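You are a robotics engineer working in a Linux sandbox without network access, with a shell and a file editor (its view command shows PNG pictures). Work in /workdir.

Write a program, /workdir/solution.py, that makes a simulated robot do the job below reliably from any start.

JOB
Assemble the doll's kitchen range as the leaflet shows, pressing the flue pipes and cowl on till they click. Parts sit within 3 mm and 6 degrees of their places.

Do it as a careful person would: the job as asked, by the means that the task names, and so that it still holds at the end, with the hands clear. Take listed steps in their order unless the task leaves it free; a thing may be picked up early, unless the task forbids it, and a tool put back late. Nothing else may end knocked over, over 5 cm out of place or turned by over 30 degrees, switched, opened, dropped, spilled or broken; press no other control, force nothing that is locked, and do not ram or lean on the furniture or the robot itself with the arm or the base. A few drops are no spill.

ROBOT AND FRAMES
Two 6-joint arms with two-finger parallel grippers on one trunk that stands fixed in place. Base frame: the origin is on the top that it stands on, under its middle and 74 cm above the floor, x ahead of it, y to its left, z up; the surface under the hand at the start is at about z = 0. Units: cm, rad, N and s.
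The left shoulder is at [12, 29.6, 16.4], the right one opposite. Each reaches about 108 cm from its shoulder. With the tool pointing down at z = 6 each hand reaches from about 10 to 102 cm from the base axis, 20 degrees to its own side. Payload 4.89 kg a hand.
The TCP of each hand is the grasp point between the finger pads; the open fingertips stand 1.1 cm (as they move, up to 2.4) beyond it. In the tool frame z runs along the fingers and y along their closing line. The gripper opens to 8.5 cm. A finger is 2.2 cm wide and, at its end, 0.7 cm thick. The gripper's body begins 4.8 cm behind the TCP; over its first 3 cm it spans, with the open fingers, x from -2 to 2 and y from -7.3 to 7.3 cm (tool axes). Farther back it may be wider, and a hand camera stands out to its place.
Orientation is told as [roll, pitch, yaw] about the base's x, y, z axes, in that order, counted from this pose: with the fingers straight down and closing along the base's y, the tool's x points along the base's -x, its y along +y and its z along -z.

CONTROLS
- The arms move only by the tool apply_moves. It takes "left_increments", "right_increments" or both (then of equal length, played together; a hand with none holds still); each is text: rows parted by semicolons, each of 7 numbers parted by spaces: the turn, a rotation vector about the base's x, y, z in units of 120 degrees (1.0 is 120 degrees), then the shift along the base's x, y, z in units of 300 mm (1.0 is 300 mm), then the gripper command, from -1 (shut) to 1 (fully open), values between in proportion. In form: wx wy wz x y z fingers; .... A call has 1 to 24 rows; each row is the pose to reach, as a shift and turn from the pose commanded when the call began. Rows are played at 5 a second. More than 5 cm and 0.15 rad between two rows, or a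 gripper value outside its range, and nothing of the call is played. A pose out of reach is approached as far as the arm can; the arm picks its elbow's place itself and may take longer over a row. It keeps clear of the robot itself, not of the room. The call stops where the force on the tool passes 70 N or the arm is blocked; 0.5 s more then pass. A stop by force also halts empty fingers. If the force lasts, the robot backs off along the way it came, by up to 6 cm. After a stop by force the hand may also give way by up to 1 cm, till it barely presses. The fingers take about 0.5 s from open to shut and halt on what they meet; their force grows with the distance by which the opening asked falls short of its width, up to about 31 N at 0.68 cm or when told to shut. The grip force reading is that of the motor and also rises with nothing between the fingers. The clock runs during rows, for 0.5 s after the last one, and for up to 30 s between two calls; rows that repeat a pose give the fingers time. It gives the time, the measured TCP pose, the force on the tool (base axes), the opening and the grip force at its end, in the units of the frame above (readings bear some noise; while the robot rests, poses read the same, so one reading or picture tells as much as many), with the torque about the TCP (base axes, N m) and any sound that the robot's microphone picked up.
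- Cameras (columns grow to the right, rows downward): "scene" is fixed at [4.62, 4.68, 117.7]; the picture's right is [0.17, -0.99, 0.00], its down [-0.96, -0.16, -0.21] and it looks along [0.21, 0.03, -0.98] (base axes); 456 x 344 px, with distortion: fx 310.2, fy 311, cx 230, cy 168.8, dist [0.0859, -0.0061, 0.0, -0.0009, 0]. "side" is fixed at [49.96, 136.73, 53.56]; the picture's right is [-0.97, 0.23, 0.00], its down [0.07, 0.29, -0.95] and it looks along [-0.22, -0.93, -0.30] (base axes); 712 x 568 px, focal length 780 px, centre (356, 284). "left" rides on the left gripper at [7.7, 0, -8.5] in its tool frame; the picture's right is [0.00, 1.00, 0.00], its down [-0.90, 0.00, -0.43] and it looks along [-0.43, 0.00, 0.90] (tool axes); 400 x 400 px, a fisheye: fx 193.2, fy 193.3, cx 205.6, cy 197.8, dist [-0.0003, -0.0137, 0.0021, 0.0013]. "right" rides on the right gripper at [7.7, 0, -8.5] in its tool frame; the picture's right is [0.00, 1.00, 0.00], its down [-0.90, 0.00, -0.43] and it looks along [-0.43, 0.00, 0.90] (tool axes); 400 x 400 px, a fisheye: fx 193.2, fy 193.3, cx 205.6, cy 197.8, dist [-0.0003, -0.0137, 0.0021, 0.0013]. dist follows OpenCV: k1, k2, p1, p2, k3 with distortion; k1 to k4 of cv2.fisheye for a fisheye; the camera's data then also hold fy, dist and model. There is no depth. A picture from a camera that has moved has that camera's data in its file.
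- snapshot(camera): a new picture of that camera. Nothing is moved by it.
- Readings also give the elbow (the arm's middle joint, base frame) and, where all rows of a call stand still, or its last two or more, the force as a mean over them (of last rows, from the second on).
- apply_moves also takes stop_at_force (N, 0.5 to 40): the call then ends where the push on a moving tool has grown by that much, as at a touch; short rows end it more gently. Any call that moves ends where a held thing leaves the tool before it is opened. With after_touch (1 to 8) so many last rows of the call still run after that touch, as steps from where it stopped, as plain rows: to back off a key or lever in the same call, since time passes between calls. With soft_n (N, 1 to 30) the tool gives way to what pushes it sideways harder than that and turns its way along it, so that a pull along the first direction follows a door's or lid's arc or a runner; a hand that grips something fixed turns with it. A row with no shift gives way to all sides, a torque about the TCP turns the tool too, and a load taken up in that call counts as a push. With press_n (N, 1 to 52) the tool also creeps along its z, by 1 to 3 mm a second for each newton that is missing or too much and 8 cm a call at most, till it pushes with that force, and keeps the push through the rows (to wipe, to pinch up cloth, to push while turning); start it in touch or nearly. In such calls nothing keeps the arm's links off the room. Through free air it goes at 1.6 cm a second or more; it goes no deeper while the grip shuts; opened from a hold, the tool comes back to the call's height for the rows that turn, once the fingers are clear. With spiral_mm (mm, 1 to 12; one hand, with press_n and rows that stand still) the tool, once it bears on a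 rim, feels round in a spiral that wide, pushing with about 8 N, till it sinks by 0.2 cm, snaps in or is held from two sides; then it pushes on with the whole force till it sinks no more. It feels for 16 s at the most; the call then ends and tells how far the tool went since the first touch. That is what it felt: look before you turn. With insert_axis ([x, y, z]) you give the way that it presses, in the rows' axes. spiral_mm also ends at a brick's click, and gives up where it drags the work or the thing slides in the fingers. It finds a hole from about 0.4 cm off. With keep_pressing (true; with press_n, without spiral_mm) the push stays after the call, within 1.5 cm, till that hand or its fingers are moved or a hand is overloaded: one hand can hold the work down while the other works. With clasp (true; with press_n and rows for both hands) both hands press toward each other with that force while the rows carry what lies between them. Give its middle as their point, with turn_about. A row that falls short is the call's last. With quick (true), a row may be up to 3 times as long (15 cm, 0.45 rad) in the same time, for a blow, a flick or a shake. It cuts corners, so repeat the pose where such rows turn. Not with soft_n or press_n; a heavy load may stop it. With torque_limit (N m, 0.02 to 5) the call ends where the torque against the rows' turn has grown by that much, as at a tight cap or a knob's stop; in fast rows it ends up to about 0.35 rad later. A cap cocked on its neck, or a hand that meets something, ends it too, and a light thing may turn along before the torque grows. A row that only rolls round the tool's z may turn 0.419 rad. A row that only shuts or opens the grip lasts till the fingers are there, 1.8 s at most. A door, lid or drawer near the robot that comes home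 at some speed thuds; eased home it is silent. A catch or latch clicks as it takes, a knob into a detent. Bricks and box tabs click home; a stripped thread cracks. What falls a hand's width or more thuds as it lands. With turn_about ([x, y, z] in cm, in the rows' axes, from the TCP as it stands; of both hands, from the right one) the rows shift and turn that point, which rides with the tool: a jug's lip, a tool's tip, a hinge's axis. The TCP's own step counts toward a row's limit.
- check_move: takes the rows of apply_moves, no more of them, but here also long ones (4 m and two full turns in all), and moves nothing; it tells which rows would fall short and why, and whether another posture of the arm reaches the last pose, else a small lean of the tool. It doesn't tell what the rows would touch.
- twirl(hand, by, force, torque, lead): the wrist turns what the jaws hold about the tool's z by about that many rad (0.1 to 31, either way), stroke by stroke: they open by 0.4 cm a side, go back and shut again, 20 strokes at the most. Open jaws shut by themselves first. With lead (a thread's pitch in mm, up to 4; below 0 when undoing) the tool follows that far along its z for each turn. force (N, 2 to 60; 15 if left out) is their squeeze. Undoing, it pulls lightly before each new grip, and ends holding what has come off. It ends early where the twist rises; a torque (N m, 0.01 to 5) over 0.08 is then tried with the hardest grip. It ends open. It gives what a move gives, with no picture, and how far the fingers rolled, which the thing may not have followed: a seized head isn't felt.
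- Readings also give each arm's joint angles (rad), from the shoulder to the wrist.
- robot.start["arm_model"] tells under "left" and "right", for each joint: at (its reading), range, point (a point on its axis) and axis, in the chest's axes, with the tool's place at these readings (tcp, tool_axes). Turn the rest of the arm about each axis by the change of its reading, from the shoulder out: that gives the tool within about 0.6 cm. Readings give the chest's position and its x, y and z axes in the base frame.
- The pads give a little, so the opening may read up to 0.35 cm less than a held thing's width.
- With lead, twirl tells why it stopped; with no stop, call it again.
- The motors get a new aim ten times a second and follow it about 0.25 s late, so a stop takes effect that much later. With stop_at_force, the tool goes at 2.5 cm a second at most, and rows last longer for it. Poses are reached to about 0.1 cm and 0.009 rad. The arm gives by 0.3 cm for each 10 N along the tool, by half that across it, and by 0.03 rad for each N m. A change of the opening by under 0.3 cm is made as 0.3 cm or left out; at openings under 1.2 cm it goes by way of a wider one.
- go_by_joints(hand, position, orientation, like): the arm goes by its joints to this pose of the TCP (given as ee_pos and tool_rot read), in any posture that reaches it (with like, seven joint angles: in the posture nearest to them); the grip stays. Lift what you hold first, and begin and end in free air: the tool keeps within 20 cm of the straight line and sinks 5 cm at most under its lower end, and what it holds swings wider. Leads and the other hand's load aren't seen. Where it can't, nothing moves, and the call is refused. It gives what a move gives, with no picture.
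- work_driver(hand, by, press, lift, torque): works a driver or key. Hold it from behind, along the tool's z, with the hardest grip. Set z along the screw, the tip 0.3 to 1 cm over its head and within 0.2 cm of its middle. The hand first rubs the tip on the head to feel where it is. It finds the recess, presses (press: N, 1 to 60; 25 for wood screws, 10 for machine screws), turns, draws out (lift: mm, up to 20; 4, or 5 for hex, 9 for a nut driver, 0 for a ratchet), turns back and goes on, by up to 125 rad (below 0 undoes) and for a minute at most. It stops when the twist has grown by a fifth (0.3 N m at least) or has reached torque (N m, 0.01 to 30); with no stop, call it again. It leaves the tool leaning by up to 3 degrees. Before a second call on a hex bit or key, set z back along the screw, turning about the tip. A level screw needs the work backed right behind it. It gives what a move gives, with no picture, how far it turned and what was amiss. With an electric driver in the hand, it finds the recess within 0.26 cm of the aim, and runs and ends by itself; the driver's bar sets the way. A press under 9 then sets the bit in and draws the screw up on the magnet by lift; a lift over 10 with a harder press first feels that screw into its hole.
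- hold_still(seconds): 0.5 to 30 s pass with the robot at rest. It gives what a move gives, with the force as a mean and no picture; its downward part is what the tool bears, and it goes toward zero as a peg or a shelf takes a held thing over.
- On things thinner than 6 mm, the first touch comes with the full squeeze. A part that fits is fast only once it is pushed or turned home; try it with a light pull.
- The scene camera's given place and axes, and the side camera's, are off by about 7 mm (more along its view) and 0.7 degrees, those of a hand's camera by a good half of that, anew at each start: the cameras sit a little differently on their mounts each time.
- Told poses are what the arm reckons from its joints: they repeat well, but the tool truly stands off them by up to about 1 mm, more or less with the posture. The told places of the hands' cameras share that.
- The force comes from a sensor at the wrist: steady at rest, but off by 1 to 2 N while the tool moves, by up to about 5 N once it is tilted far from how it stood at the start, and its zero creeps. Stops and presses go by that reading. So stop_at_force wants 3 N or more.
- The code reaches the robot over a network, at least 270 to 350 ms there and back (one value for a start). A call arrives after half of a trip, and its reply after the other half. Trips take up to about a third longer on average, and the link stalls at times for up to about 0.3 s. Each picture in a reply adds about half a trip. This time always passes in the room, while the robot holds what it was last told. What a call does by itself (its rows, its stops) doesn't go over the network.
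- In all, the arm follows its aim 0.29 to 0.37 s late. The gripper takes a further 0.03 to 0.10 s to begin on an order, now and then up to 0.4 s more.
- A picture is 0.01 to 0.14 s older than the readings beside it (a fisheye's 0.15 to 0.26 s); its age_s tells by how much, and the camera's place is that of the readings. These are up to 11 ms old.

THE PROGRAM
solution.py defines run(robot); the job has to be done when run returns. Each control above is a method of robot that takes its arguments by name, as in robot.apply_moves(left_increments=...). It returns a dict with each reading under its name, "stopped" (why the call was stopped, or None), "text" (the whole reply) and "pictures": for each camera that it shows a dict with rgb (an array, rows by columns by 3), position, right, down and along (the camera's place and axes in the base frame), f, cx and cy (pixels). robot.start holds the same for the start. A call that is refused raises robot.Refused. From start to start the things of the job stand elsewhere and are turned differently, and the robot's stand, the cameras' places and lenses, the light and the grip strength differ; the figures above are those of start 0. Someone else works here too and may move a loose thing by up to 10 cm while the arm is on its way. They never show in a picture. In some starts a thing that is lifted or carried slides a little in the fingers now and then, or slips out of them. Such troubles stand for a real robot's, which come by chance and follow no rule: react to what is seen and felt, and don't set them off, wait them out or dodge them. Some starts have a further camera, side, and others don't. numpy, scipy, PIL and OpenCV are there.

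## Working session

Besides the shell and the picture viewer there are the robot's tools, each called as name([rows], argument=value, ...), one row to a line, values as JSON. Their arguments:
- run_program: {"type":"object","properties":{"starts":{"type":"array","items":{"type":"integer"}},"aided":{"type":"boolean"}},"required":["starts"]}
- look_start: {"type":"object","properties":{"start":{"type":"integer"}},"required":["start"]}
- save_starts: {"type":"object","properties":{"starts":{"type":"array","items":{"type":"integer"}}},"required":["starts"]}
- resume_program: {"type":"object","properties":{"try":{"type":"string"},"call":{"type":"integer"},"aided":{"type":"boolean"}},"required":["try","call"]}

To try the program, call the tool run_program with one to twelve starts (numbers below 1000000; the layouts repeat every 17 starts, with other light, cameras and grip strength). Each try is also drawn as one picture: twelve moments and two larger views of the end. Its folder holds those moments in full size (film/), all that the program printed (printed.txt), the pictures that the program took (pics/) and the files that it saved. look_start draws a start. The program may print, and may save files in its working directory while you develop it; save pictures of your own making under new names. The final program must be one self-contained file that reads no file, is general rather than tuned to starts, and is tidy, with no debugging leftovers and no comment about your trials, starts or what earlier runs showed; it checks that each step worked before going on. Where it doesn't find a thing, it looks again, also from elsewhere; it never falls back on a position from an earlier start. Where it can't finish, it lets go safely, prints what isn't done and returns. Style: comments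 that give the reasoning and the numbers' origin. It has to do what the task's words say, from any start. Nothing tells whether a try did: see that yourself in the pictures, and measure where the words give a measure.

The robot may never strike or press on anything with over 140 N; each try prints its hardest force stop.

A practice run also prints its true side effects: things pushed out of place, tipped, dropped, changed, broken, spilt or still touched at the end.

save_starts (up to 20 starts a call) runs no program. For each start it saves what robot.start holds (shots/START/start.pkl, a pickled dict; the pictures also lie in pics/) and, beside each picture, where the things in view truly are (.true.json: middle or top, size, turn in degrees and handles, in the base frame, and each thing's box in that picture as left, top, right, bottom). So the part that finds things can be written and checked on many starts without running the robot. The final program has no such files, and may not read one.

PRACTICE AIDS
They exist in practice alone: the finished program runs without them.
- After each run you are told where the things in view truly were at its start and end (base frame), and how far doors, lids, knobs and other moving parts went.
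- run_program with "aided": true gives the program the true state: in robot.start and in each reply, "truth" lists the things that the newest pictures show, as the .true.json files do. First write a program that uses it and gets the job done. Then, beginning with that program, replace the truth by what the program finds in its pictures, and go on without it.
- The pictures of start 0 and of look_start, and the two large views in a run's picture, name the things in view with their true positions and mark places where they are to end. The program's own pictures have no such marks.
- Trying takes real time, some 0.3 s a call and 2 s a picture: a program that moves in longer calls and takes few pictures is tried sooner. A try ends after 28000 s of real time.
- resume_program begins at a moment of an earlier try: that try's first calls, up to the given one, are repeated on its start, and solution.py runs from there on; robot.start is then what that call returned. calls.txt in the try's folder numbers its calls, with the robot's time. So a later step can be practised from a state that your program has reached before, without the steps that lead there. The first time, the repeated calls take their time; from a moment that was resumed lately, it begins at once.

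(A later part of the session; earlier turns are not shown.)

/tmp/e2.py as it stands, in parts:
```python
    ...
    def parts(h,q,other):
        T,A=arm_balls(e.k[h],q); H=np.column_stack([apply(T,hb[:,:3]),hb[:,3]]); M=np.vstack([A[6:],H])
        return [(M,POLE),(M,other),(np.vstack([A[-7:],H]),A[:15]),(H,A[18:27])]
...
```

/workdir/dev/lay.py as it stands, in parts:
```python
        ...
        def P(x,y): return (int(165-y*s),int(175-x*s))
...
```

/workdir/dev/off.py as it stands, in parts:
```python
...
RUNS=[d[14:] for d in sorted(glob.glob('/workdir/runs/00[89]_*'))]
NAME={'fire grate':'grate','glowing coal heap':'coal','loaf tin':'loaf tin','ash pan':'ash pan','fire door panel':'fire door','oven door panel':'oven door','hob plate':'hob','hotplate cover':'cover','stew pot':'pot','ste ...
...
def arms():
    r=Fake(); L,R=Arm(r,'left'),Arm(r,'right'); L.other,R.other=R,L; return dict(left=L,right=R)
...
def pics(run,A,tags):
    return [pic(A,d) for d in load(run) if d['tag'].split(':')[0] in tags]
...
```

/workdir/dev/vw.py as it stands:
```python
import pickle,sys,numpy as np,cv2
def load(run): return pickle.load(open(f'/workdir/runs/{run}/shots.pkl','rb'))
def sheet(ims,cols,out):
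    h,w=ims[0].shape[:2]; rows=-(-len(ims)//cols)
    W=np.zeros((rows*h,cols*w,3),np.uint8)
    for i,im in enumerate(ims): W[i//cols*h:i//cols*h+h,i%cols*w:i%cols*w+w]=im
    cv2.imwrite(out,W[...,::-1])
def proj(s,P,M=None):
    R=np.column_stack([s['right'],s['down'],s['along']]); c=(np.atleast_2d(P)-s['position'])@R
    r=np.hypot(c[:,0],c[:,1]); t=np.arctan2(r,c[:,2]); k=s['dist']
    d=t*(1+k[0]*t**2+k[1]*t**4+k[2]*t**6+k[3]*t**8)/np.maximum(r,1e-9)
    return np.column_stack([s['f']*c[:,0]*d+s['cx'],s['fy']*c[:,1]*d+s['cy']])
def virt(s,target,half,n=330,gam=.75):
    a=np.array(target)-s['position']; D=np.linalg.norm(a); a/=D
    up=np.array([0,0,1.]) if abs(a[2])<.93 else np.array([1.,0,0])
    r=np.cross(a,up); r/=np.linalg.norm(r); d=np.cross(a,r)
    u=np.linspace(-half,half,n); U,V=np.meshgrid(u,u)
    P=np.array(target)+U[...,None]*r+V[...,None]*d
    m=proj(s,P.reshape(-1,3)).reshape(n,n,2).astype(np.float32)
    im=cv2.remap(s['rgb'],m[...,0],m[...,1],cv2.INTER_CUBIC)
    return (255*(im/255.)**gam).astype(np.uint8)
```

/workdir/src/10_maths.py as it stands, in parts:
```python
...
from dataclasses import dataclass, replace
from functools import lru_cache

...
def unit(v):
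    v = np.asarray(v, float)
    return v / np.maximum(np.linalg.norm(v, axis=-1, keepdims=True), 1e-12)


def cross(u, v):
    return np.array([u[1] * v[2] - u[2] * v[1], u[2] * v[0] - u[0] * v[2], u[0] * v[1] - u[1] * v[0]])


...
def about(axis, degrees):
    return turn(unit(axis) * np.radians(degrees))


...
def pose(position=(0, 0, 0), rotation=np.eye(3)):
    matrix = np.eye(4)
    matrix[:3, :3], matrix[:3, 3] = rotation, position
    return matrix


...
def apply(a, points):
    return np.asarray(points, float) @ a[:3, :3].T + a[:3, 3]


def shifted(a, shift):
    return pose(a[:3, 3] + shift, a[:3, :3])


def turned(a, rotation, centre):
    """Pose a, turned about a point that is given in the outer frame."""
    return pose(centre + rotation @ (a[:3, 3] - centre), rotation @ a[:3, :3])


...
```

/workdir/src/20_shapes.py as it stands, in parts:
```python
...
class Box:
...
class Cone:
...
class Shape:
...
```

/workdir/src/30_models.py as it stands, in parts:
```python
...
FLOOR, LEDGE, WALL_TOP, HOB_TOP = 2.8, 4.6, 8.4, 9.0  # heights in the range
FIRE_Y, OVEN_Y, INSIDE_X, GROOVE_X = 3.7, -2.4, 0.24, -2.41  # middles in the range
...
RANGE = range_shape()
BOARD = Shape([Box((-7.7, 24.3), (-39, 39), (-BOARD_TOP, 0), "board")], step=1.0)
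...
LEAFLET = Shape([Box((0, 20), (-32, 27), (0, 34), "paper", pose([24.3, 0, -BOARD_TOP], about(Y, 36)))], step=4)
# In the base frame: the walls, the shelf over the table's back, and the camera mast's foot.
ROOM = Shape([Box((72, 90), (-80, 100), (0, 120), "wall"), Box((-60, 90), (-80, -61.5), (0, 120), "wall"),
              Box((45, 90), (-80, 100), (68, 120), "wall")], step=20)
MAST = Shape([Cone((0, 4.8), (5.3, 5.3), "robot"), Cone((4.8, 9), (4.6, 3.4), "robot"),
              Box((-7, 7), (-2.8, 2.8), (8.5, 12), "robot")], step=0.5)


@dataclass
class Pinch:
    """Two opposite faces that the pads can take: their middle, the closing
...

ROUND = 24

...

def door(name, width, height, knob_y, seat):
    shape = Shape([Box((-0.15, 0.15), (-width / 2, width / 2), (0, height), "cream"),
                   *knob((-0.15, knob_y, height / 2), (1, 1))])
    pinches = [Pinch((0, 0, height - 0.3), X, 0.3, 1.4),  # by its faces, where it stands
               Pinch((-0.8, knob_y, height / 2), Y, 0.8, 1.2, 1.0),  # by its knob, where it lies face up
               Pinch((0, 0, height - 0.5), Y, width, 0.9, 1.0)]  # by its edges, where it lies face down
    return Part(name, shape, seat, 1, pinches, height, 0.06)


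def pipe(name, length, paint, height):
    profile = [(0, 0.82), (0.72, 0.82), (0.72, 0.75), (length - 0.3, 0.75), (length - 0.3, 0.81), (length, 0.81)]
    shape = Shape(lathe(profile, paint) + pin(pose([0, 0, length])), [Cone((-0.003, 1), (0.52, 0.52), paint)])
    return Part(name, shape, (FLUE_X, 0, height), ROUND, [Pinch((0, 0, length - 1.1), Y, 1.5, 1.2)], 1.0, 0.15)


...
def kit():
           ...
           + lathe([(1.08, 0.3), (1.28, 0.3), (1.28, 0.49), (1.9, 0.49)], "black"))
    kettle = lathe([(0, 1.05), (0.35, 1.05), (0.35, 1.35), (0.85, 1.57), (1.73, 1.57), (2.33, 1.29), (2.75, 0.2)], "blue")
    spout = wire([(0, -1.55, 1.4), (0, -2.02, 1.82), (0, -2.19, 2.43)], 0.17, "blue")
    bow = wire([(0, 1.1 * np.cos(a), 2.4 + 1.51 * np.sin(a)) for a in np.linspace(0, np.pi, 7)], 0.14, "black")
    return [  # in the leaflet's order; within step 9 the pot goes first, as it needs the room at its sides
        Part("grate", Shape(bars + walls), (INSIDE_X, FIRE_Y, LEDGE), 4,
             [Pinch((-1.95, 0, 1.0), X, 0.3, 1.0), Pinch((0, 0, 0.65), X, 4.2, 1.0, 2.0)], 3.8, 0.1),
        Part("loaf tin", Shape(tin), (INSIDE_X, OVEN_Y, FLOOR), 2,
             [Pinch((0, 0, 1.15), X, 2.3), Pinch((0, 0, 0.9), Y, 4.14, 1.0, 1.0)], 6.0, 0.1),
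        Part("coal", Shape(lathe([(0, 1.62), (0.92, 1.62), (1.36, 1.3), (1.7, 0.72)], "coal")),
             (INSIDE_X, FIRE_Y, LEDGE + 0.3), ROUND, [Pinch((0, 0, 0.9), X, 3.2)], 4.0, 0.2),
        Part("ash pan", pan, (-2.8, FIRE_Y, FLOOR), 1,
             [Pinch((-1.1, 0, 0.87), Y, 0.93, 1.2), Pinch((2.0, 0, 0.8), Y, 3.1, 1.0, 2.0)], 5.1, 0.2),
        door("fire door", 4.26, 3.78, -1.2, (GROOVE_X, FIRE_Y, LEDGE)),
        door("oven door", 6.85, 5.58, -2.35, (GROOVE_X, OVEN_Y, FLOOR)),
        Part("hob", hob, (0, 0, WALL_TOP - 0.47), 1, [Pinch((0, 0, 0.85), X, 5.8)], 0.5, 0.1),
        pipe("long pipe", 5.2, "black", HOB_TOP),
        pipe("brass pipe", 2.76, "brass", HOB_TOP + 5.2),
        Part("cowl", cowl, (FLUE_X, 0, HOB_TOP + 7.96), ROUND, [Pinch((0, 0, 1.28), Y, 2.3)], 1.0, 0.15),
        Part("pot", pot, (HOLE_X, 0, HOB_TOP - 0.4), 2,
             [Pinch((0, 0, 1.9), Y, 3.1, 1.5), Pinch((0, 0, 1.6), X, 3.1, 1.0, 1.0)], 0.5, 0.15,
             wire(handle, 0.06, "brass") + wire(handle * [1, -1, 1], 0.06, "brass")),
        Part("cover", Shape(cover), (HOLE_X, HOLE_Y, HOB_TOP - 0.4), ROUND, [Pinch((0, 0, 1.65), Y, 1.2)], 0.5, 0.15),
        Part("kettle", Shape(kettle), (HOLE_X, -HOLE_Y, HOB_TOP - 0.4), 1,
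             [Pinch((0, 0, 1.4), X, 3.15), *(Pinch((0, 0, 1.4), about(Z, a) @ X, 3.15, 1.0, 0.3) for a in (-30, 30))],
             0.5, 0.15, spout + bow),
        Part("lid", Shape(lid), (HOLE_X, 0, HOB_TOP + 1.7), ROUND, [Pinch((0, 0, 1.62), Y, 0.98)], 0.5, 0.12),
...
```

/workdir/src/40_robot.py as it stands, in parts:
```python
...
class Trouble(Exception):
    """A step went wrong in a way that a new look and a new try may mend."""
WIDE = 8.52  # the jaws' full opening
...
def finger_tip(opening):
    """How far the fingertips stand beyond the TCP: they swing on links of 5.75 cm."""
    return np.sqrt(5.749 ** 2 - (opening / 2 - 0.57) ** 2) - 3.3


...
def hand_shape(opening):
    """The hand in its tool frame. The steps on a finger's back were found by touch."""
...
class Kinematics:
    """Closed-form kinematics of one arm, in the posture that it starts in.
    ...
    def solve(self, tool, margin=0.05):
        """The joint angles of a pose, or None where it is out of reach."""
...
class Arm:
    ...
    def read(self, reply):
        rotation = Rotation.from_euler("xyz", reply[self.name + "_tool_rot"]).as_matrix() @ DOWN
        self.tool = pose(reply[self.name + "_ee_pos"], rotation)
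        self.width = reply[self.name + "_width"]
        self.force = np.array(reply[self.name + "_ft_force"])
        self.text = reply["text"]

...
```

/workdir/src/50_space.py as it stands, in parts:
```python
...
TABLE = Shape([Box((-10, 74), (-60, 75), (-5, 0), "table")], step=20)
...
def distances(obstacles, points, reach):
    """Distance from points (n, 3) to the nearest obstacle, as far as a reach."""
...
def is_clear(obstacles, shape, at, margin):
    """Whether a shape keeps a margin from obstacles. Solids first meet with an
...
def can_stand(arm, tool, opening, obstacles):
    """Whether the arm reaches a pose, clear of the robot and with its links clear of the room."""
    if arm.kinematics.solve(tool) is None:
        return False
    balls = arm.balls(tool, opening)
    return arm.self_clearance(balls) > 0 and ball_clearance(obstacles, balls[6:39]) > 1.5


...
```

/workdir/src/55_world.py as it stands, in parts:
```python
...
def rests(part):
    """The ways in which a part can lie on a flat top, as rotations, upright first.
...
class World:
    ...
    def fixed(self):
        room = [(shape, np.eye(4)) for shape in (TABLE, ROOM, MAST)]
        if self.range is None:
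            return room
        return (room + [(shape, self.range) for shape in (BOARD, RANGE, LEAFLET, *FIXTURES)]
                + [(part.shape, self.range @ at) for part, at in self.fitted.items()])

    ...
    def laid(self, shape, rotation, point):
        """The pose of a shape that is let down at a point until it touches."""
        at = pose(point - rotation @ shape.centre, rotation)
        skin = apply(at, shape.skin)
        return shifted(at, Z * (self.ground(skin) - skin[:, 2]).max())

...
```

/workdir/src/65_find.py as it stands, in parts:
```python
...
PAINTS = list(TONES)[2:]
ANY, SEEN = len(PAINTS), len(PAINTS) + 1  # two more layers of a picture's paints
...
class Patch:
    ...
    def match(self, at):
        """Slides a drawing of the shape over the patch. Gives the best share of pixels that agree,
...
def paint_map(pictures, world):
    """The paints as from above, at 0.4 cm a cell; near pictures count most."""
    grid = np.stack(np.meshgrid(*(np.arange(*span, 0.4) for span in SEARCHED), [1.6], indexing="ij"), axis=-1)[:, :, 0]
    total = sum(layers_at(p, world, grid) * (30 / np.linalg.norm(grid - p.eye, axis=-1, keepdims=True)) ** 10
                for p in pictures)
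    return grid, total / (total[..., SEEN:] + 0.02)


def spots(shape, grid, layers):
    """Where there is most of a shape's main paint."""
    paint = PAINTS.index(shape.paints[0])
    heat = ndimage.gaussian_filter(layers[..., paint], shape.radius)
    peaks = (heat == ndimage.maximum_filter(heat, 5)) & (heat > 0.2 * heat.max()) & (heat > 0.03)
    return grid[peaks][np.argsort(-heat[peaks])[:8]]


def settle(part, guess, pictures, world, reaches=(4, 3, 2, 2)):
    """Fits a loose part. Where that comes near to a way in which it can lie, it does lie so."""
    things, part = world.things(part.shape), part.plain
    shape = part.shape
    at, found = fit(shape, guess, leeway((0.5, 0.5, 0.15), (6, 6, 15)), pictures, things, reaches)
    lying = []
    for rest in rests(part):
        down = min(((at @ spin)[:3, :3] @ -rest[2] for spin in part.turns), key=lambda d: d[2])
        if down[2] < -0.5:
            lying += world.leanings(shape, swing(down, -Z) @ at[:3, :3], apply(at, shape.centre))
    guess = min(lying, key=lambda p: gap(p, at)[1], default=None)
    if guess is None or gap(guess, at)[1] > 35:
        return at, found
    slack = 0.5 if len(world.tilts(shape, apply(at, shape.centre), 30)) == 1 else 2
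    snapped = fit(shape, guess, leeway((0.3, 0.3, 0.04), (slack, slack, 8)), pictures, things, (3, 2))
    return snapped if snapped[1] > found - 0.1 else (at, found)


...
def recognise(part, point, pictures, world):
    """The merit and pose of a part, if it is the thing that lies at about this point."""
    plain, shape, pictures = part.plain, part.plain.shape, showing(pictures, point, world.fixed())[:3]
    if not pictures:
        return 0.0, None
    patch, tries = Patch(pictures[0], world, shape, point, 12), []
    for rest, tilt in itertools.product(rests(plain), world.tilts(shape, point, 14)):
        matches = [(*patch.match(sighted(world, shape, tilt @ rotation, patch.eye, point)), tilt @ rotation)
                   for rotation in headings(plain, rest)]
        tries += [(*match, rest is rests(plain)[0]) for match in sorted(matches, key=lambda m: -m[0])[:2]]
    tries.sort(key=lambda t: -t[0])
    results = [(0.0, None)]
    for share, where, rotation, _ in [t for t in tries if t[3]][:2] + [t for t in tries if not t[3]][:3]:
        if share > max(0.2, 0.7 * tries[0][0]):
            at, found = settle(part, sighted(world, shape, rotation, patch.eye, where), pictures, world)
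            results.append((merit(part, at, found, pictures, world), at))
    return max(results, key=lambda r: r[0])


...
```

View /tmp/a.png

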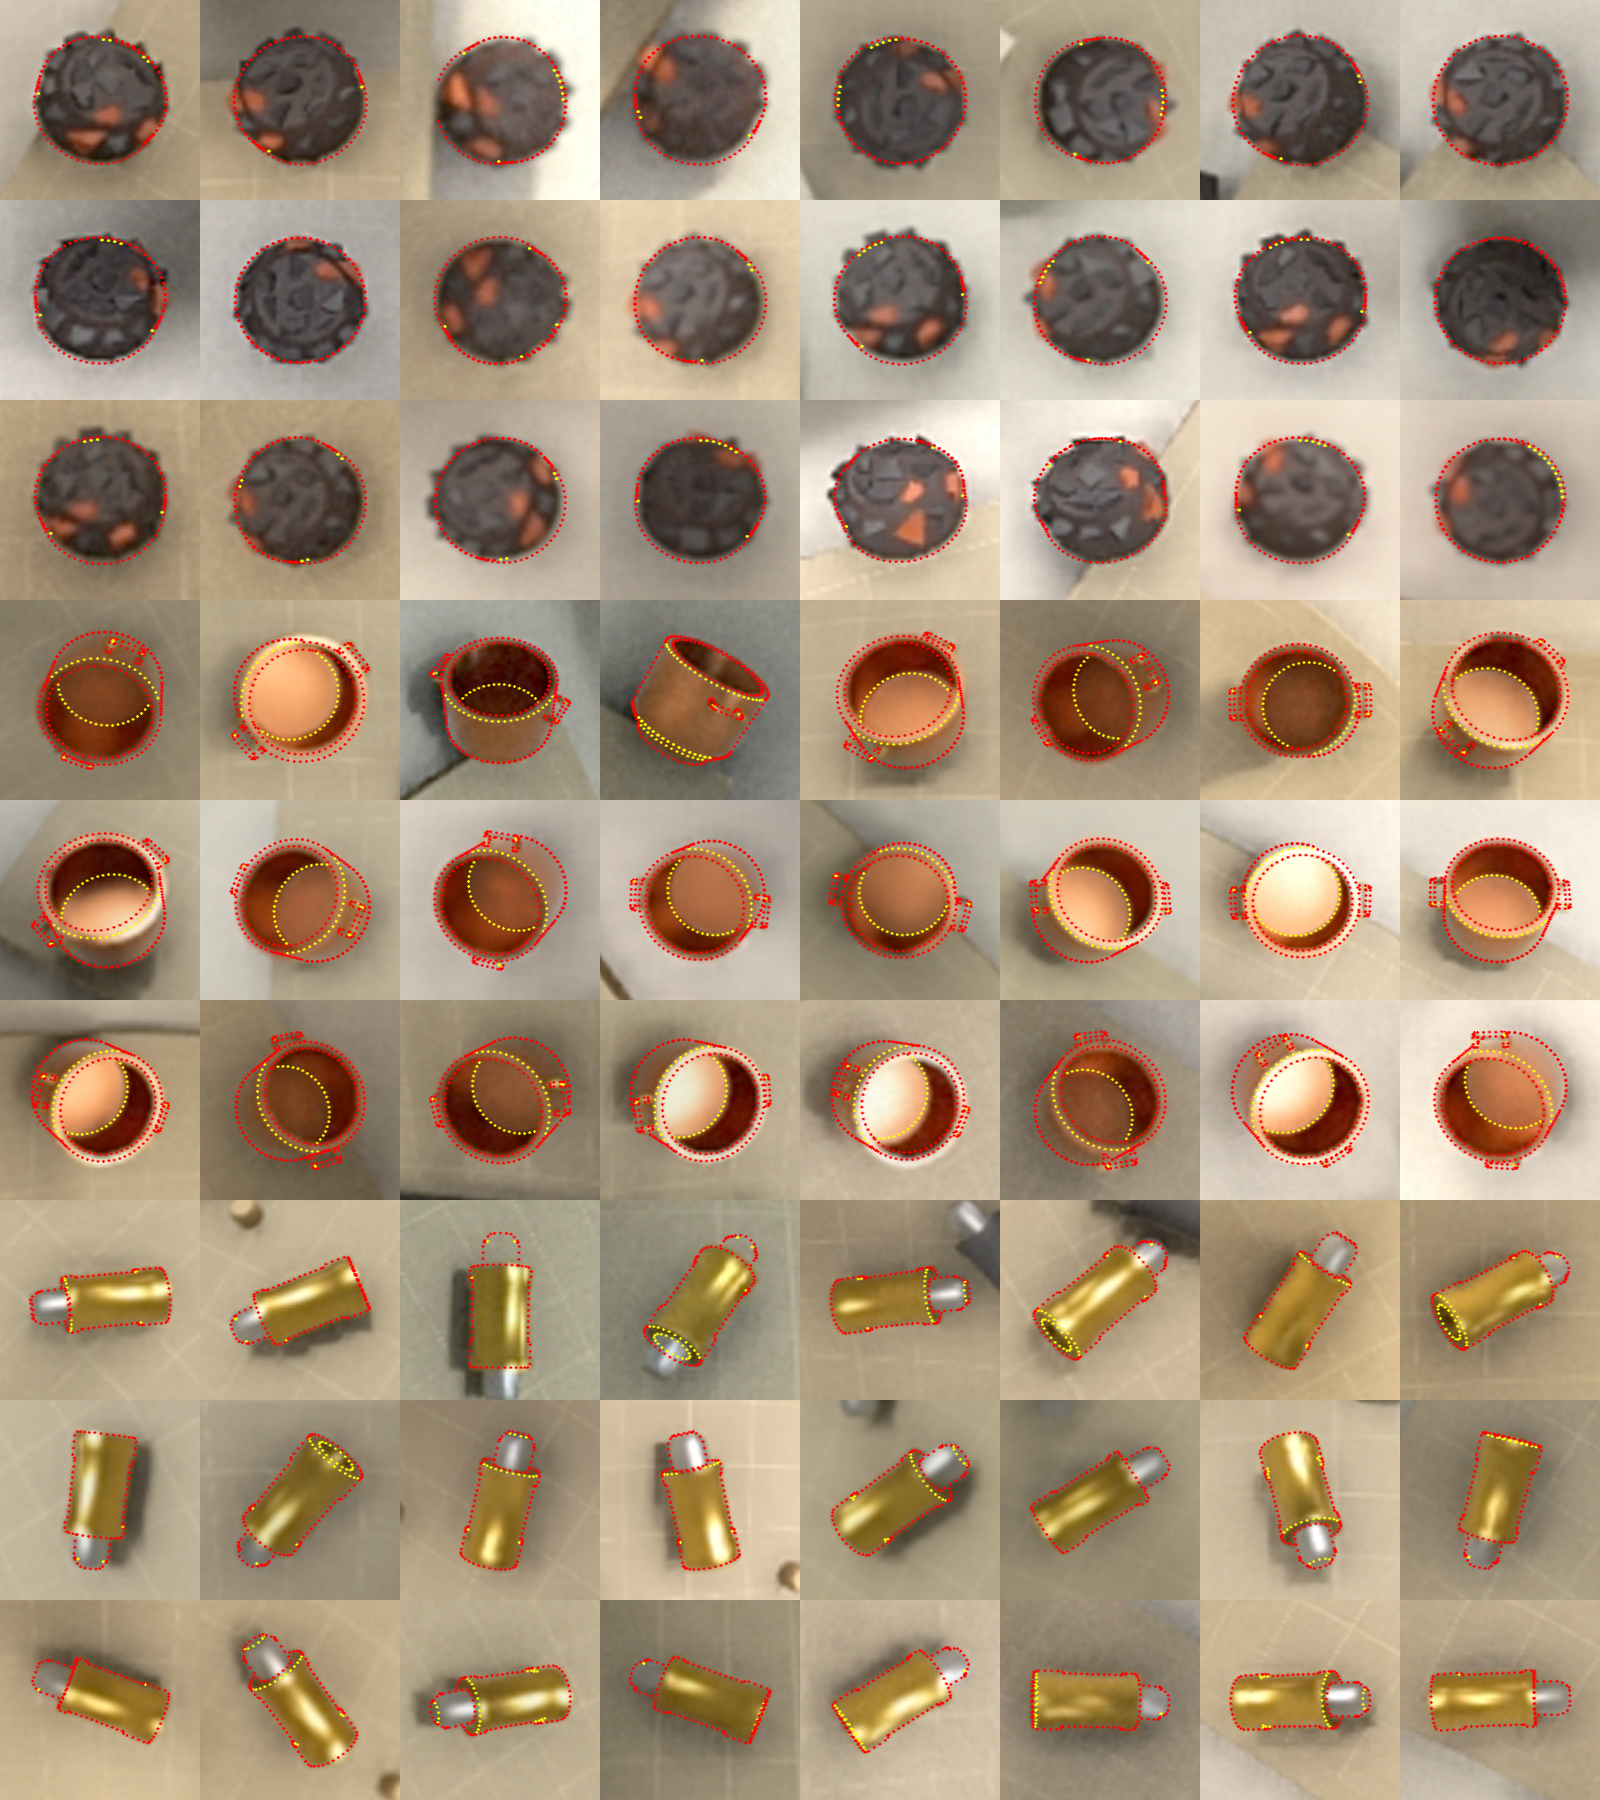

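```bash
cd /workdir && python3 - <<'E'
s=open('src/65_find.py').read()
old='''        tries += [(*match, rest is rests(plain)[0]) for match in sorted(matches, key=lambda m: -m[0])[:2]]
'''
new='''        shares = np.array([match[0] for match in matches])
        peaks = np.flatnonzero(shares == ndimage.maximum_filter1d(shares, 3, mode="wrap"))
        tries += [(*matches[i], rest is rests(plain)[0]) for i in peaks[np.argsort(-shares[peaks])[:2]]]
'''
assert old in s
open('src/65_find.py','w').write(s.replace(old,new))
E
./py dev/t_close.py "brass pipe" "long pipe" | cut -c1-420; (./py dev/t_find.py 2 7 9 23 18 20 22 25 > /tmp/f1.txt &  ./py dev/t_find.py 27 29 30 31 34 38 45 49 > /tmp/f2.txt; wait); cat /tmp/f1.txt /tmp/f2.txt
```

```text
long pipe 18:74/86 d0.1 t89(89) y1 | 20:70/84 d0.1 t89(89) y2 | 22:67/83 d0.0 t89(89) y2 | 25:69/88 d0.0 t89(90) y0 | 27:74/86 d0.0 t89(90) y0 | 29:73/89 d0.1 t88(89) y1 | 30:77/89 d0.0 t89(90) y0 | 31:71/87 d0.0 t89(89) y-2 | 34:72/88 d0.1 t89(89) y-1 | 38:70/86 d0.1 t89(89) y1 | 45:76/92 d0.2 t89(89) y-2 | 49:75/88 d0.0 t89(89) y-1
brass pipe 18:65/82 d0.0 t90(88) y3 | 20:47/59 d1.0 t90(88) y-3 | 22:68/79 d0.0 t89(88) y-3 | 25:68/76 d0.0 t89(88) y2 | 27:67/86 d0.1 t89(88) y3 | 29:65/79 d0.0 t90(88) y3 | 30:66/80 d0.1 t90(88) y-4 | 31:67/79 d0.1 t89(88) y-3 | 34:63/76 d0.1 t89(88) y4 | 38:61/70 d0.2 t89(88) y4 | 45:58/67 d0.0 t89(88) y4 | 49:68/82 d0.0 t90(88) y-4
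2 [ 0.06 -0.48 -0.  ] 1 27s grate 78/36/33 loaf  53/0/0 coal 72/0/21 ash p 63/33/36 fire  76/50/29 oven  67/29/0 hob 69/28/0 long  63/35/33 brass 60/0/0 !!cowl 0/42/0 pot 72/29/46 cover 66/30/0 kettl 59/0/0 lid 58/46/29
23 [ 0.32 -0.33  0.  ] 1 35s grate 51/33/28 loaf  52/0/0 coal 64/22/22 ash p 65/32/37 fire  82/48/0 oven  64/27/0 hob 73/23/0 !!long  0/37/0 brass 61/0/0 !!cowl 0/44/0 pot 48/34/33 cover 73/24/0 kettl 61/0/0 lid 66/33/34
7 [-0.67 -0.27  0.09] 1 38s grate 63/38/36 loaf  31/0/0 coal 72/21/20 ash p 69/36/40 fire  86/52/23 oven  63/23/0 hob 72/23/0 !!long  0/36/23 brass 65/0/0 !!cowl 0/45/0 pot 49/34/34 cover 63/23/0 kettl 62/0/0 lid 65/34/34
9 [-0.18 -0.16 -0.  ] 1 34s grate 57/33/35 loaf  37/0/0 coal 69/20/0 ash p 65/33/35 fire  61/50/0 oven  56/0/0 hob 64/25/0 !!long  0/41/0 brass 63/0/0 !!cowl 0/42/0 pot 53/32/39 cover 71/22/0 kettl 62/0/0 lid 56/39/32
18 [-0.4  0.1 -0. ] 1 36s grate 68/39/33 loaf  44/0/0 coal 65/21/0 ash p 58/32/39 fire  86/46/0 oven  65/28/0 hob 69/32/0 !!long  0/37/0 brass 63/0/0 !!cowl 0/47/0 pot 56/32/38 cover 70/0/0 kettl 55/0/0 lid 66/38/32
20 [ 0.76 -0.27 -0.  ] 1 36s grate 66/36/45 loaf  37/0/0 coal 54/0/0 ash p 65/31/35 fire  69/32/28 oven  56/28/0 hob 65/22/0 long  68/38/35 brass 62/0/0 cowl 62/45/0 pot 63/52/40 cover 62/23/0 kettl 57/0/0 lid 56/40/52
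22 [-1.02 -0.58 -0.09] 1 32s grate 72/32/32 loaf  52/0/0 coal 73/0/0 ash p 60/33/32 fire  83/50/24 oven  68/24/0 hob 74/23/24 !!long  0/36/0 brass 60/0/0 !!cowl 0/40/0 pot 56/45/38 cover 72/25/0 kettl 59/0/0 lid 54/38/45
25 [-0.35  0.68 -0.  ] 1 48s grate 59/35/34 loaf  52/0/0 coal 65/21/20 ash p 62/35/34 fire  80/45/0 oven  63/34/0 hob 69/0/0 long  60/43/31 brass 59/0/0 !!cowl 0/47/0 pot 69/44/36 cover 64/24/0 kettl 58/33/0 lid 55/36/44
27 [-0.56  0.19 -0.  ] 1 30s grate 79/31/32 loaf  49/0/0 coal 70/22/0 ash p 69/32/37 fire  82/42/0 oven  67/33/0 hob 73/24/0 !!long  0/40/0 brass 60/0/0 !!cowl 0/41/0 pot 56/46/28 cover 73/21/0 kettl 61/0/0 lid 53/28/46
29 [-0.2  -0.09  0.09] 1 33s grate 57/33/29 loaf  48/0/0 coal 66/23/23 ash p 67/32/36 fire  77/45/0 oven  61/28/0 hob 66/24/0 !!long  0/38/0 brass 65/0/0 !!cowl 0/40/0 pot 43/55/45 cover 67/21/0 kettl 59/0/0 lid 61/45/55
30 [ 0.43 -0.02 -0.  ] 1 31s grate 71/41/36 loaf  51/0/0 coal 67/21/0 ash p 56/32/31 fire  72/48/0 oven  65/36/0 hob 69/24/0 !!long  0/37/0 brass 50/0/0 !!cowl 0/52/0 pot 58/38/36 cover 69/31/0 kettl 61/0/0 lid 63/36/38
31 [ 0.33 -0.35 -0.  ] 1 31s grate 81/35/50 loaf  49/0/0 coal 68/22/0 ash p 67/34/32 fire  81/43/0 oven  69/37/0 hob 71/24/0 !!long  0/43/0 brass 63/0/0 !!cowl 0/50/0 pot 50/34/37 cover 70/23/0 kettl 60/0/0 lid 69/37/34
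34 [ 0.32  0.02 -0.  ] 1 33s grate 57/33/41 loaf  56/0/0 coal 65/0/24 ash p 65/33/33 fire  64/45/0 oven  66/0/0 hob 66/24/0 !!long  0/40/0 brass 58/0/0 !!cowl 0/41/0 pot 53/26/34 cover 70/21/0 kettl 60/0/0 lid 52/34/26
38 [-0.53 -0.6  -0.09] 1 32s grate 73/31/33 loaf  47/0/0 coal 67/20/0 ash p 62/36/34 fire  85/40/0 oven  59/30/0 hob 69/23/0 !!long  0/43/0 brass 58/0/0 !!cowl 0/37/0 pot 55/38/42 cover 37/27/0 kettl 60/0/0 lid 57/42/38
45 [-0.39 -0.34 -0.  ] 1 32s grate 66/34/33 loaf  46/0/0 coal 64/0/0 ash p 62/33/34 fire  82/51/34 oven  70/34/0 hob 75/29/0 !!long  0/42/0 brass 58/0/0 !!cowl 0/40/0 pot 51/34/40 cover 33/0/0 kettl 59/0/0 lid 54/40/34
49 [-1.34  0.3   0.17] 1 41s grate 56/47/35 loaf  52/0/0 coal 69/0/0 ash p 57/35/47 fire  86/50/0 oven  67/30/0 hob 65/26/0 !!long  0/38/0 brass 60/0/0 !!cowl 0/42/0 pot 52/45/39 cover 61/28/0 kettl 64/0/0 lid 65/39/45
```

```bash
cd /workdir && cat > /tmp/d.py <<'E'
exec(open('dev/off.py').read())
cal=pickle.load(open('dev/cal.pkl','rb')); K=kit(); parts={p.name:p for p in K}
run=RUNS[4]; A=arms(); P=pics(run,A,('survey',)); W=World(); W.range=cal[run,'at']
for h,a in A.items(): a.mount=cal[run,h]
tr={NAME[k]:v for k,v in P[-1].d['truth'].items() if k in NAME}
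grid,layers=paint_map(P,W)
for n in('cowl','long pipe'):
    print(n,tr[n]['centre'],spots(parts[n].shape,grid,layers)[:,:2].round(0).tolist())
    print(recognise(parts[n],np.array(tr[n]['centre']),P,W)[0])
print({k:v['centre'][:2] for k,v in tr.items()})
E
./py /tmp/d.py
```

```text
cowl [43.5, -2.9, 2.0] [[40.0, 12.0], [38.0, 2.0], [37.0, 1.0], [41.0, 10.0], [17.0, 18.0], [9.0, -36.0], [5.0, -35.0], [38.0, 12.0]]
0.6891224225825516
long pipe [44.0, -8.9, 1.7] [[40.0, 12.0], [37.0, 2.0], [7.0, -36.0], [17.0, 17.0], [40.0, 16.0], [13.0, -42.0], [13.0, 41.0], [6.0, 34.0]]
0.7006249838910537
{'grate': [17.6, 17.1], 'coal': [18.5, 31.2], 'loaf tin': [24.5, 19.7], 'ash pan': [37.0, 0.8], 'fire door': [44.5, 23.3], 'oven door': [37.0, 27.0], 'hob': [39.1, 14.5], 'cover': [8.9, 8.5], 'pot': [24.2, -24.1], 'lid': [16.1, -30.9], 'kettle': [27.6, -18.5], 'long pipe': [44.0, -8.9], 'brass pipe': [33.4, -22.6], 'cowl': [43.5, -2.9]}
```

```bash
cd /workdir && python3 - <<'E'
s=open('src/65_find.py').read()
a=s.index('def spots'); b=s.index('def settle')
s=s[:a]+'''def spots(shape, grid, layers):
    """Where there are patches of a shape's main paint that have about its size."""
    paint = layers[..., PAINTS.index(shape.paints[0])]
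    heat = ndimage.gaussian_filter(paint, shape.radius) - 0.7 * ndimage.gaussian_filter(paint, 2.5 * shape.radius)
    peaks = (heat == ndimage.maximum_filter(heat, 7)) & (heat > 0.2 * heat.max()) & (heat > 0.02)
    return grid[peaks][np.argsort(-heat[peaks])[:12]]


'''+s[b:]
open('src/65_find.py','w').write(s)
E
./py /tmp/d.py; cat >> /tmp/d.py <<'E'
cv2.imwrite('/tmp/a.png',cv2.resize(np.uint8(255*np.dstack([layers[...,0],layers[...,ANY],layers[...,SEEN]*.5]))[::-1,::-1,::-1],None,fx=3,fy=3))
E
./py /tmp/d.py >/dev/null
```

```text
cowl [43.5, -2.9, 2.0] [[44.0, -3.0], [41.0, 9.0], [38.0, 3.0], [44.0, -10.0], [43.0, -7.0], [13.0, 43.0], [10.0, -36.0], [16.0, 18.0], [36.0, 0.0], [37.0, 12.0], [4.0, -35.0], [37.0, 9.0]]
0.6891224225825516
long pipe [44.0, -8.9, 1.7] [[37.0, 2.0], [17.0, 17.0], [7.0, -36.0], [40.0, 12.0], [13.0, -42.0], [13.0, 42.0], [40.0, 17.0], [6.0, 34.0], [44.0, -9.0], [10.0, 35.0], [44.0, -3.0], [18.0, 32.0]]
0.7006249838910537
{'grate': [17.6, 17.1], 'coal': [18.5, 31.2], 'loaf tin': [24.5, 19.7], 'ash pan': [37.0, 0.8], 'fire door': [44.5, 23.3], 'oven door': [37.0, 27.0], 'hob': [39.1, 14.5], 'cover': [8.9, 8.5], 'pot': [24.2, -24.1], 'lid': [16.1, -30.9], 'kettle': [27.6, -18.5], 'long pipe': [44.0, -8.9], 'brass pipe': [33.4, -22.6], 'cowl': [43.5, -2.9]}
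```

View /tmp/a.png

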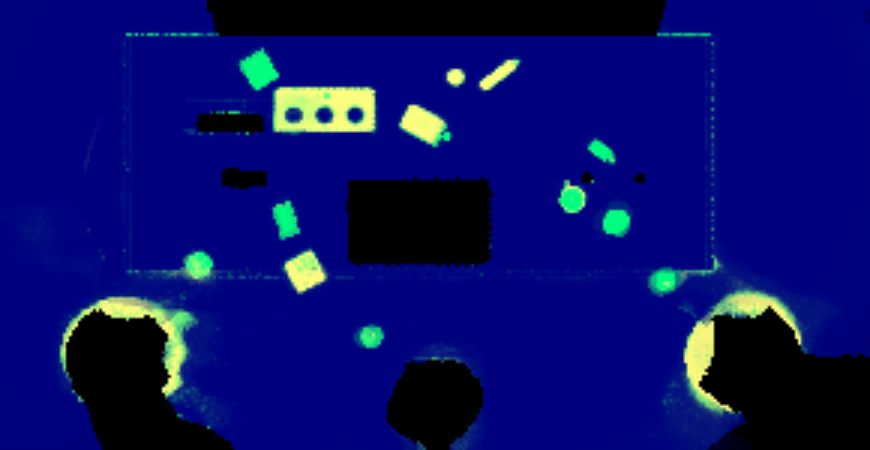

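```bash
cd /workdir && cat > /tmp/d.py <<'E'
exec(open('dev/off.py').read())
for i in range(0,17,3):
    s=pickle.load(open(f'/workdir/shots/{i}/start.pkl','rb')); print([Kinematics(n,s).base for n in('left','right')], s['chest position'])
print(s.keys())
print(len(hand_shape(3.0).skin),len(RANGE.skin),[len(p.shape.skin) for p in kit()])
for p in kit(): print(p.name,[r[2].round(2).tolist() for r in rests(p.plain)])
E
./py /tmp/d.py
```

```text
[array([ 6.  , 42.  , 16.42]), array([  6.  , -42.  ,  16.42])] [-0.0, -0.0, 16.42]
[array([ 5.99, 41.98, 16.4 ]), array([  5.99, -42.02,  16.4 ])] [-0.01, -0.02, 16.4]
[array([ 6.01, 41.99, 16.4 ]), array([  6.01, -42.01,  16.4 ])] [0.01, -0.01, 16.4]
[array([ 6. , 42. , 16.4]), array([  6. , -42. ,  16.4])] [0.0, -0.0, 16.4]
[array([ 6.  , 42.01, 16.4 ]), array([  6.  , -41.99,  16.4 ])] [-0.0, 0.01, 16.4]
[array([ 6.02, 42.  , 16.39]), array([  6.02, -42.  ,  16.39])] [0.02, 0.0, 16.39]
dict_keys(['stopped', 'text', 'time', 'left_ee_pos', 'left_tool_rot', 'left_ft_force', 'left_torque', 'left_width', 'left_grip_force', 'left_joint angles', 'left_elbow', 'right_ee_pos', 'right_tool_rot', 'right_ft_force', 'right_torque', 'right_width', 'right_grip_force', 'right_joint angles', 'right_elbow', 'chest position', 'chest axes', 'pictures', 'arm_model'])
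1676 3848 [1200, 468, 322, 647, 281, 389, 1119, 295, 295, 246, 482, 400, 557, 351]
grate [[0.0, 0.0, 1.0], [-0.0, -0.0, -1.0], [-1.0, 0.0, 0.0]]
loaf tin [[0.0, 0.0, 1.0], [-0.0, -0.0, -1.0], [-1.0, 0.0, 0.0], [0.0, -1.0, 0.0]]
coal [[0.0, 0.0, 1.0], [-0.0, -0.0, -1.0], [-0.77, -0.63, -0.0]]
ash pan [[0.0, 0.0, 1.0], [-0.09, 0.0, -1.0], [-0.03, 1.0, 0.0], [-0.03, -1.0, 0.0], [-1.0, 0.0, 0.0]]
fire door [[-1.0, 0.0, 0.0], [0.95, -0.32, -0.0]]
oven door [[-1.0, 0.0, 0.0], [0.98, -0.18, -0.0]]
hob [[0.0, 0.0, 1.0], [0.2, 0.0, -0.98], [-1.0, 0.0, 0.0]]
long pipe [[0.0, 0.0, 1.0], [-0.71, -0.71, -0.0]]
brass pipe [[0.0, 0.0, 1.0], [-0.71, -0.71, -0.0], [-0.0, -0.0, -1.0]]
cowl [[0.0, 0.0, 1.0], [-0.13, -0.56, -0.82], [-0.0, -0.0, -1.0], [-0.36, -0.89, 0.27]]
pot [[0.0, 0.0, 1.0], [0.42, 0.68, 0.6], [0.6, 0.8, -0.0], [-0.0, -0.0, -1.0]]
cover [[0.0, 0.0, 1.0], [0.71, -0.41, -0.57], [-0.0, -0.0, -1.0]]
kettle [[0.0, 0.0, 1.0], [-0.25, -0.25, -0.93], [-0.82, -0.57, 0.0], [-0.9, 0.06, -0.43], [0.72, 0.23, 0.65]]
lid [[0.0, 0.0, 1.0], [0.41, -0.63, -0.66], [-0.0, -0.0, -1.0]]
```

```bash
cd /workdir && python3 - <<'E'
s=open('src/30_models.py').read()
s=s.replace('''              Box((-7, 7), (-2.8, 2.8), (8.5, 12), "robot")], step=0.5)
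''','''              Box((-7, 7), (-2.8, 2.8), (8.5, 12), "robot")], step=0.5)
FEET = [Shape([Cone((0, 3), (8.3, 8.3), "robot", pose([6, y, 0]))], step=0.5) for y in (-42, 42)]
''').replace("the shelf over the table's back, and the camera mast's foot.","the shelf over the table's back, and the feet of the mast and the arms.")
a=s.index('@dataclass\nclass Pinch'); b=s.index('ROUND = 24')
s=s[:a]+'''# Where a pinch's middle may lie on the pad, from its end and from its middle line, and what that costs.
BITES = ((0.8, 0, 0), (0.55, 0, 0.3), (0.55, 0.5, 0.6), (0.55, -0.5, 0.6), (0.3, 0, 1), (0.35, 0.75, 1.3), (0.35, -0.75, 1.3))


@dataclass
class Pinch:
    """Two opposite faces that the pads can take: their middle, the closing
    line and the width. Round or sloping faces let the pads climb off."""
    point: tuple
    axis: np.ndarray
    width: float
    room: float = 1.0  # how much wider the jaws open on their way to it
    cost: float = 0.0
    bites: tuple = BITES
    short: float = 0.0  # the fingers are in the way for so much of the way in


@dataclass(eq=False)
class Part:
    name: str
    shape: Shape
    seat: tuple  # where the middle of its underside ends, in the range
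    order: int  # in how many turns about its z it looks the same
    pinches: list
    travel: float  # the straight way in, from where it first comes close
    play: float  # how far it may be off to the side on that way
    wires: list = ()  # thin handles on a round body; only they tell how it is turned
    out: tuple = (0, 0, 1)  # the way in, reversed
    tipped: tuple = (0, 0)  # degrees and height at which it is let go, where no finger fits behind it
    clicks: bool = False

    def __post_init__(self):
        self.turns = [pose(rotation=about(Z, 360 * i / self.order)) for i in range(self.order)]
        self.plain = replace(self, order=ROUND, wires=()) if self.wires else self
        if self.wires:
            self.shape = Shape(self.shape.solids + self.wires, self.shape.holes)

    def let_go(self, pinch):
        """The pose in the range at which the fingers leave it."""
        degrees, height = self.tipped
        at = turned(np.eye(4), about(Y, -degrees), self.shape.low * X)
        return shifted(at, np.add(self.seat, height * Z + pinch.short * np.array(self.out)))


'''+s[b:]
s=s.replace('''def door(name, width, height, knob_y, seat):''','''def door(name, width, height, knob_y, seat, slope):
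    """Face down, a door lies on its knob and one side edge, at a slope. Level jaws then
    take the low edge with the pad's corner, and stay beside the door's upper half."""''')
s=s.replace('''               Pinch((0, 0, height - 0.5), Y, width, 0.9, 1.0)]  # by its edges, where it lies face down
''','''               Pinch(ahead * (0.29 - middle) + (height - 0.5) * Z, across, width * across[1] + 0.3 * abs(across[0]), 0.9, 2.0,
                     ((0.12, 0.96, 0), (0.12, -0.96, 0)), 2.3)]
''').replace('''    pinches = [Pinch((0, 0, height - 0.3), X''','''    ahead, across = about(Z, -slope)[:, :2].T  # what is up and what is level, face down
    middle = width / 2 * np.sin(np.radians(slope)) + 0.15
    pinches = [Pinch((0, 0, height - 0.3), X''')
s=s.replace('(GROOVE_X, FIRE_Y, LEDGE)),','(GROOVE_X, FIRE_Y, LEDGE), 18.5),').replace('(GROOVE_X, OVEN_Y, FLOOR)),','(GROOVE_X, OVEN_Y, FLOOR), 10.4),')
s=s.replace('''Y, 1.5, 1.2)], 1.0, 0.15)''','''Y, 1.5, 1.2)], 1.0, 0.15,
                clicks=True)''')
s=s.replace('''Y, 4.14, 1.0, 1.0)], 6.0, 0.1),''','''Y, 4.14, 1.0, 1.0)], 6.0, 0.1, tipped=(20, 0.03)),''')
s=s.replace('''[Pinch((0, 0, 0.9), X, 3.2)], 4.0, 0.2),''','''[Pinch((0, 0, 0.8), X, 3.2)], 3.0, 0.2, tipped=(25, 0.9)),''')
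s=s.replace('''Y, 3.1, 1.0, 2.0)], 5.1, 0.2),''','''Y, 3.1, 1.0, 2.0)], 5.1, 0.2, out=(-1, 0, 0)),''')
s=s.replace('''Y, 2.3)], 1.0, 0.15),''','''Y, 2.3)], 1.0, 0.15, clicks=True),''')
open('src/30_models.py','w').write(s)
s=open('src/55_world.py').read()
s=s.replace('(TABLE, ROOM, MAST)','(TABLE, ROOM, MAST, *FEET)')
open('src/55_world.py','w').write(s)
E
cat > src/70_plan.py <<'E'
# --------------------------------------------------------------------------
# Planning: a grasp has to suit both the place where a part lies and the place
# where it goes. Where none does, the part is put down and taken anew.
# --------------------------------------------------------------------------

HOVER = 4.0  # the hand stops so far above a grasp to look
GAPE = 0.6  # the jaws open by so much to let go


class Grasp:
    """The tool's pose in a part's frame."""

    def __init__(self, part, pinch, lean, flip, bite):
        depth, aside, cost = bite
        y, z = flip * pinch.axis, about(pinch.axis, lean) @ -Z
        x = cross(y, z)
        self.part, self.pinch, self.cost = part, pinch, pinch.cost + cost
        self.tool = pose(pinch.point + z * (depth - finger_tip(pinch.width)) + x * aside, np.column_stack([x, y, z]))

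    def hand(self, wider):
        return hand_shape(round(self.pinch.width + wider, 1))

    def opening(self):
        """For letting go; under 1.2 cm the jaws would go by way of a wider one."""
        return max(self.pinch.width + GAPE, 1.3)

    @cached_property
    def fits(self):
        return (is_clear([(self.part.plain.shape, np.eye(4))], self.hand(0.25), self.tool, 0.04)
                and is_clear([(self.part.shape, np.eye(4))], self.hand(self.pinch.room), self.tool, 0.1))


@lru_cache(maxsize=None)
def grasps(part):
    return [Grasp(part, pinch, lean, flip, bite) for pinch in part.pinches
            for lean, flip, bite in itertools.product(range(0, 360, 15), (1, -1), pinch.bites)]


def way_back(tool):
    """The open hand comes and goes as steeply as its pads let it."""
    return unit(Z - tool[2, 1] * tool[:3, 1])


class Berth:
    """A place where a part is taken or left: a pose on the ground, or else its seat."""

    def __init__(self, part, world, at=None):
        self.part, self.world, self.at = part, world, at
        self.fixed = [thing for thing in world.fixed() if thing[0] is not part.shape]
        self.loose = [(other.shape, place) for other, place in world.loose.items() if other is not part]
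        self.poses, self.lean, self.is_roomy, self.pose_for = map(
            lru_cache(maxsize=None), (self.poses, self.lean, self.is_roomy, self.pose_for))

    def poses(self, grasp):
        """The part's pose in each of the turns that make no difference to it."""
        at = self.world.range @ self.part.let_go(grasp.pinch) if self.at is None else self.at
        return at @ np.array(self.part.turns)

    def lean(self, grasp):
        """The cost of the tool's lean in each of them: over 62 degrees, the wrist is too low."""
        degrees = np.degrees(np.arccos(np.clip(-self.poses(grasp)[:, 2, :3] @ grasp.tool[:3, 2], -1, 1)))
        return np.where(degrees < 62, (degrees / 35) ** 2, np.inf)

    def ways(self, grasp, tool):
        """The ways of the open and the shut hand, as offsets from a pose."""
        out, travel = Z, HOVER
        if self.at is None:
            out, travel = self.world.range[:3, :3] @ self.part.out, self.part.travel - grasp.pinch.short + 1.5
        return np.outer((0, 0.6, 1.5, HOVER), way_back(tool)), np.outer((0, 0.3, 0.6, 1), travel * out)

    def is_roomy(self, grasp, index):
        at = self.poses(grasp)[index]
        tool = at @ grasp.tool
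        wider = grasp.opening() - grasp.pinch.width if self.at is None else grasp.pinch.room
        for way, hand, own in zip(self.ways(grasp, tool), (grasp.hand(wider), grasp.hand(0)), ([(self.part.plain.shape, at)], [])):
            for offset in way:
                there = shifted(tool, offset)
                if not (is_clear(self.fixed, hand, there, 0.08) and is_clear(self.loose, hand, there, 0.3)
                        and is_clear(own, hand, there, 0.08)):
                    return False
        return True

    def pose_for(self, arm, grasp):
        """The turn of the part in which an arm can best use a grasp here, or None."""
        options, now = [], arm.kinematics.solve(arm.aim, -0.1)
        for index in np.flatnonzero(np.isfinite(self.lean(grasp))):
            q = arm.kinematics.solve(self.poses(grasp)[index] @ grasp.tool, 0.15)
            if q is not None:
                options.append((self.lean(grasp)[index] + abs(q[4] - np.pi / 2) + 0.1 * abs(q[5] - now[5]), index))
        for _, index in sorted(options):
            tool = self.poses(grasp)[index] @ grasp.tool
            ends = [tool] + [shifted(tool, way[-1]) for way in self.ways(grasp, tool)]
            if (grasp.fits and self.is_roomy(grasp, index)
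                    and all(can_stand(arm, end, WIDE, self.fixed + self.loose) for end in ends)):
                return self.poses(grasp)[index]
        return None


@dataclass
class Move:
    arm: Arm
    grasp: Grasp
    start: np.ndarray  # the part's poses at both ends
    end: np.ndarray
    final: bool
    cost: float


def transfer(a, b, arms, shunned=()):
    """The cheapest move between two berths. The first arm is preferred, as it is out already."""
    options = [(grasp.cost + a.lean(grasp).min() + b.lean(grasp).min() + 0.4 * rank + 1.5 * shunned.count(grasp), arm, grasp)
               for grasp in grasps(a.part) for rank, arm in enumerate(arms)]
    for cost, arm, grasp in sorted(options, key=lambda option: option[0]):
        if np.isfinite(cost) and b.pose_for(arm, grasp) is not None and a.pose_for(arm, grasp) is not None:
            return Move(arm, grasp, a.pose_for(arm, grasp), b.pose_for(arm, grasp), b.at is None, cost)
    return None


def free_spots(part, world):
    """The roomiest places on the board behind the range, where both arms reach from all sides."""
    points = apply(world.range, [(x, y, 1) for x in range(9, 19) for y in range(-20, 21)])
    things = [thing for thing in world.things(part.shape) if thing[0] not in (BOARD, TABLE)]
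    room = distances(things, points, 12) - 0.08 * np.abs(points[:, 1])
    best = points[room.argmax()]
    return [best, points[np.argmax(room - 20 * (np.linalg.norm(points - best, axis=1) < 8))]]


def plan_move(part, world, arms, shunned=()):
    """The next move of a part on its way to its seat."""
    here, seat = Berth(part, world, world.loose[part]), Berth(part, world)
    move = transfer(here, seat, arms, shunned)
    if move:
        return move
    for spot in free_spots(part, world):
        stops = [Berth(part, world, world.laid(part.shape, about(Z, a) @ rest, spot)) for rest in rests(part.plain)
                 for a in range(0, 360 // part.order if abs(rest[2, 2]) > 0.99 else 360, 45)]
        routes = []
        for stop in stops:
            first = transfer(here, stop, arms, shunned)
            second = first and transfer(stop, seat, arms)
            if second:
                routes.append((first.cost + second.cost, first))
        if routes:
            return min(routes, key=lambda route: route[0])[1]
    raise Trouble(f"no grasp was found for the {part.name}")


E
sed -i 's/from functools import lru_cache/from functools import cached_property, lru_cache/' src/10_maths.py
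(./py dev/t_find.py 2 7 9 23 18 20 22 25 > /tmp/f1.txt &  ./py dev/t_find.py 27 29 30 31 34 38 45 49 > /tmp/f2.txt; wait); cat /tmp/f1.txt /tmp/f2.txt | grep -o '^[0-9]* \|!![a-z ]* [0-9/]*\|[0-9]*s ' | tr '\n' ' '
```

```text
2  28s  s  23  37s  s  7  33s  s  9  35s  s  18  32s  s  20  39s  s  22  30s  s  25  44s  s  27  36s  s  29  39s  s  30  28s  s  31  29s  s  34  28s  s  38  36s  s  45  36s  s  49  39s  s  
```

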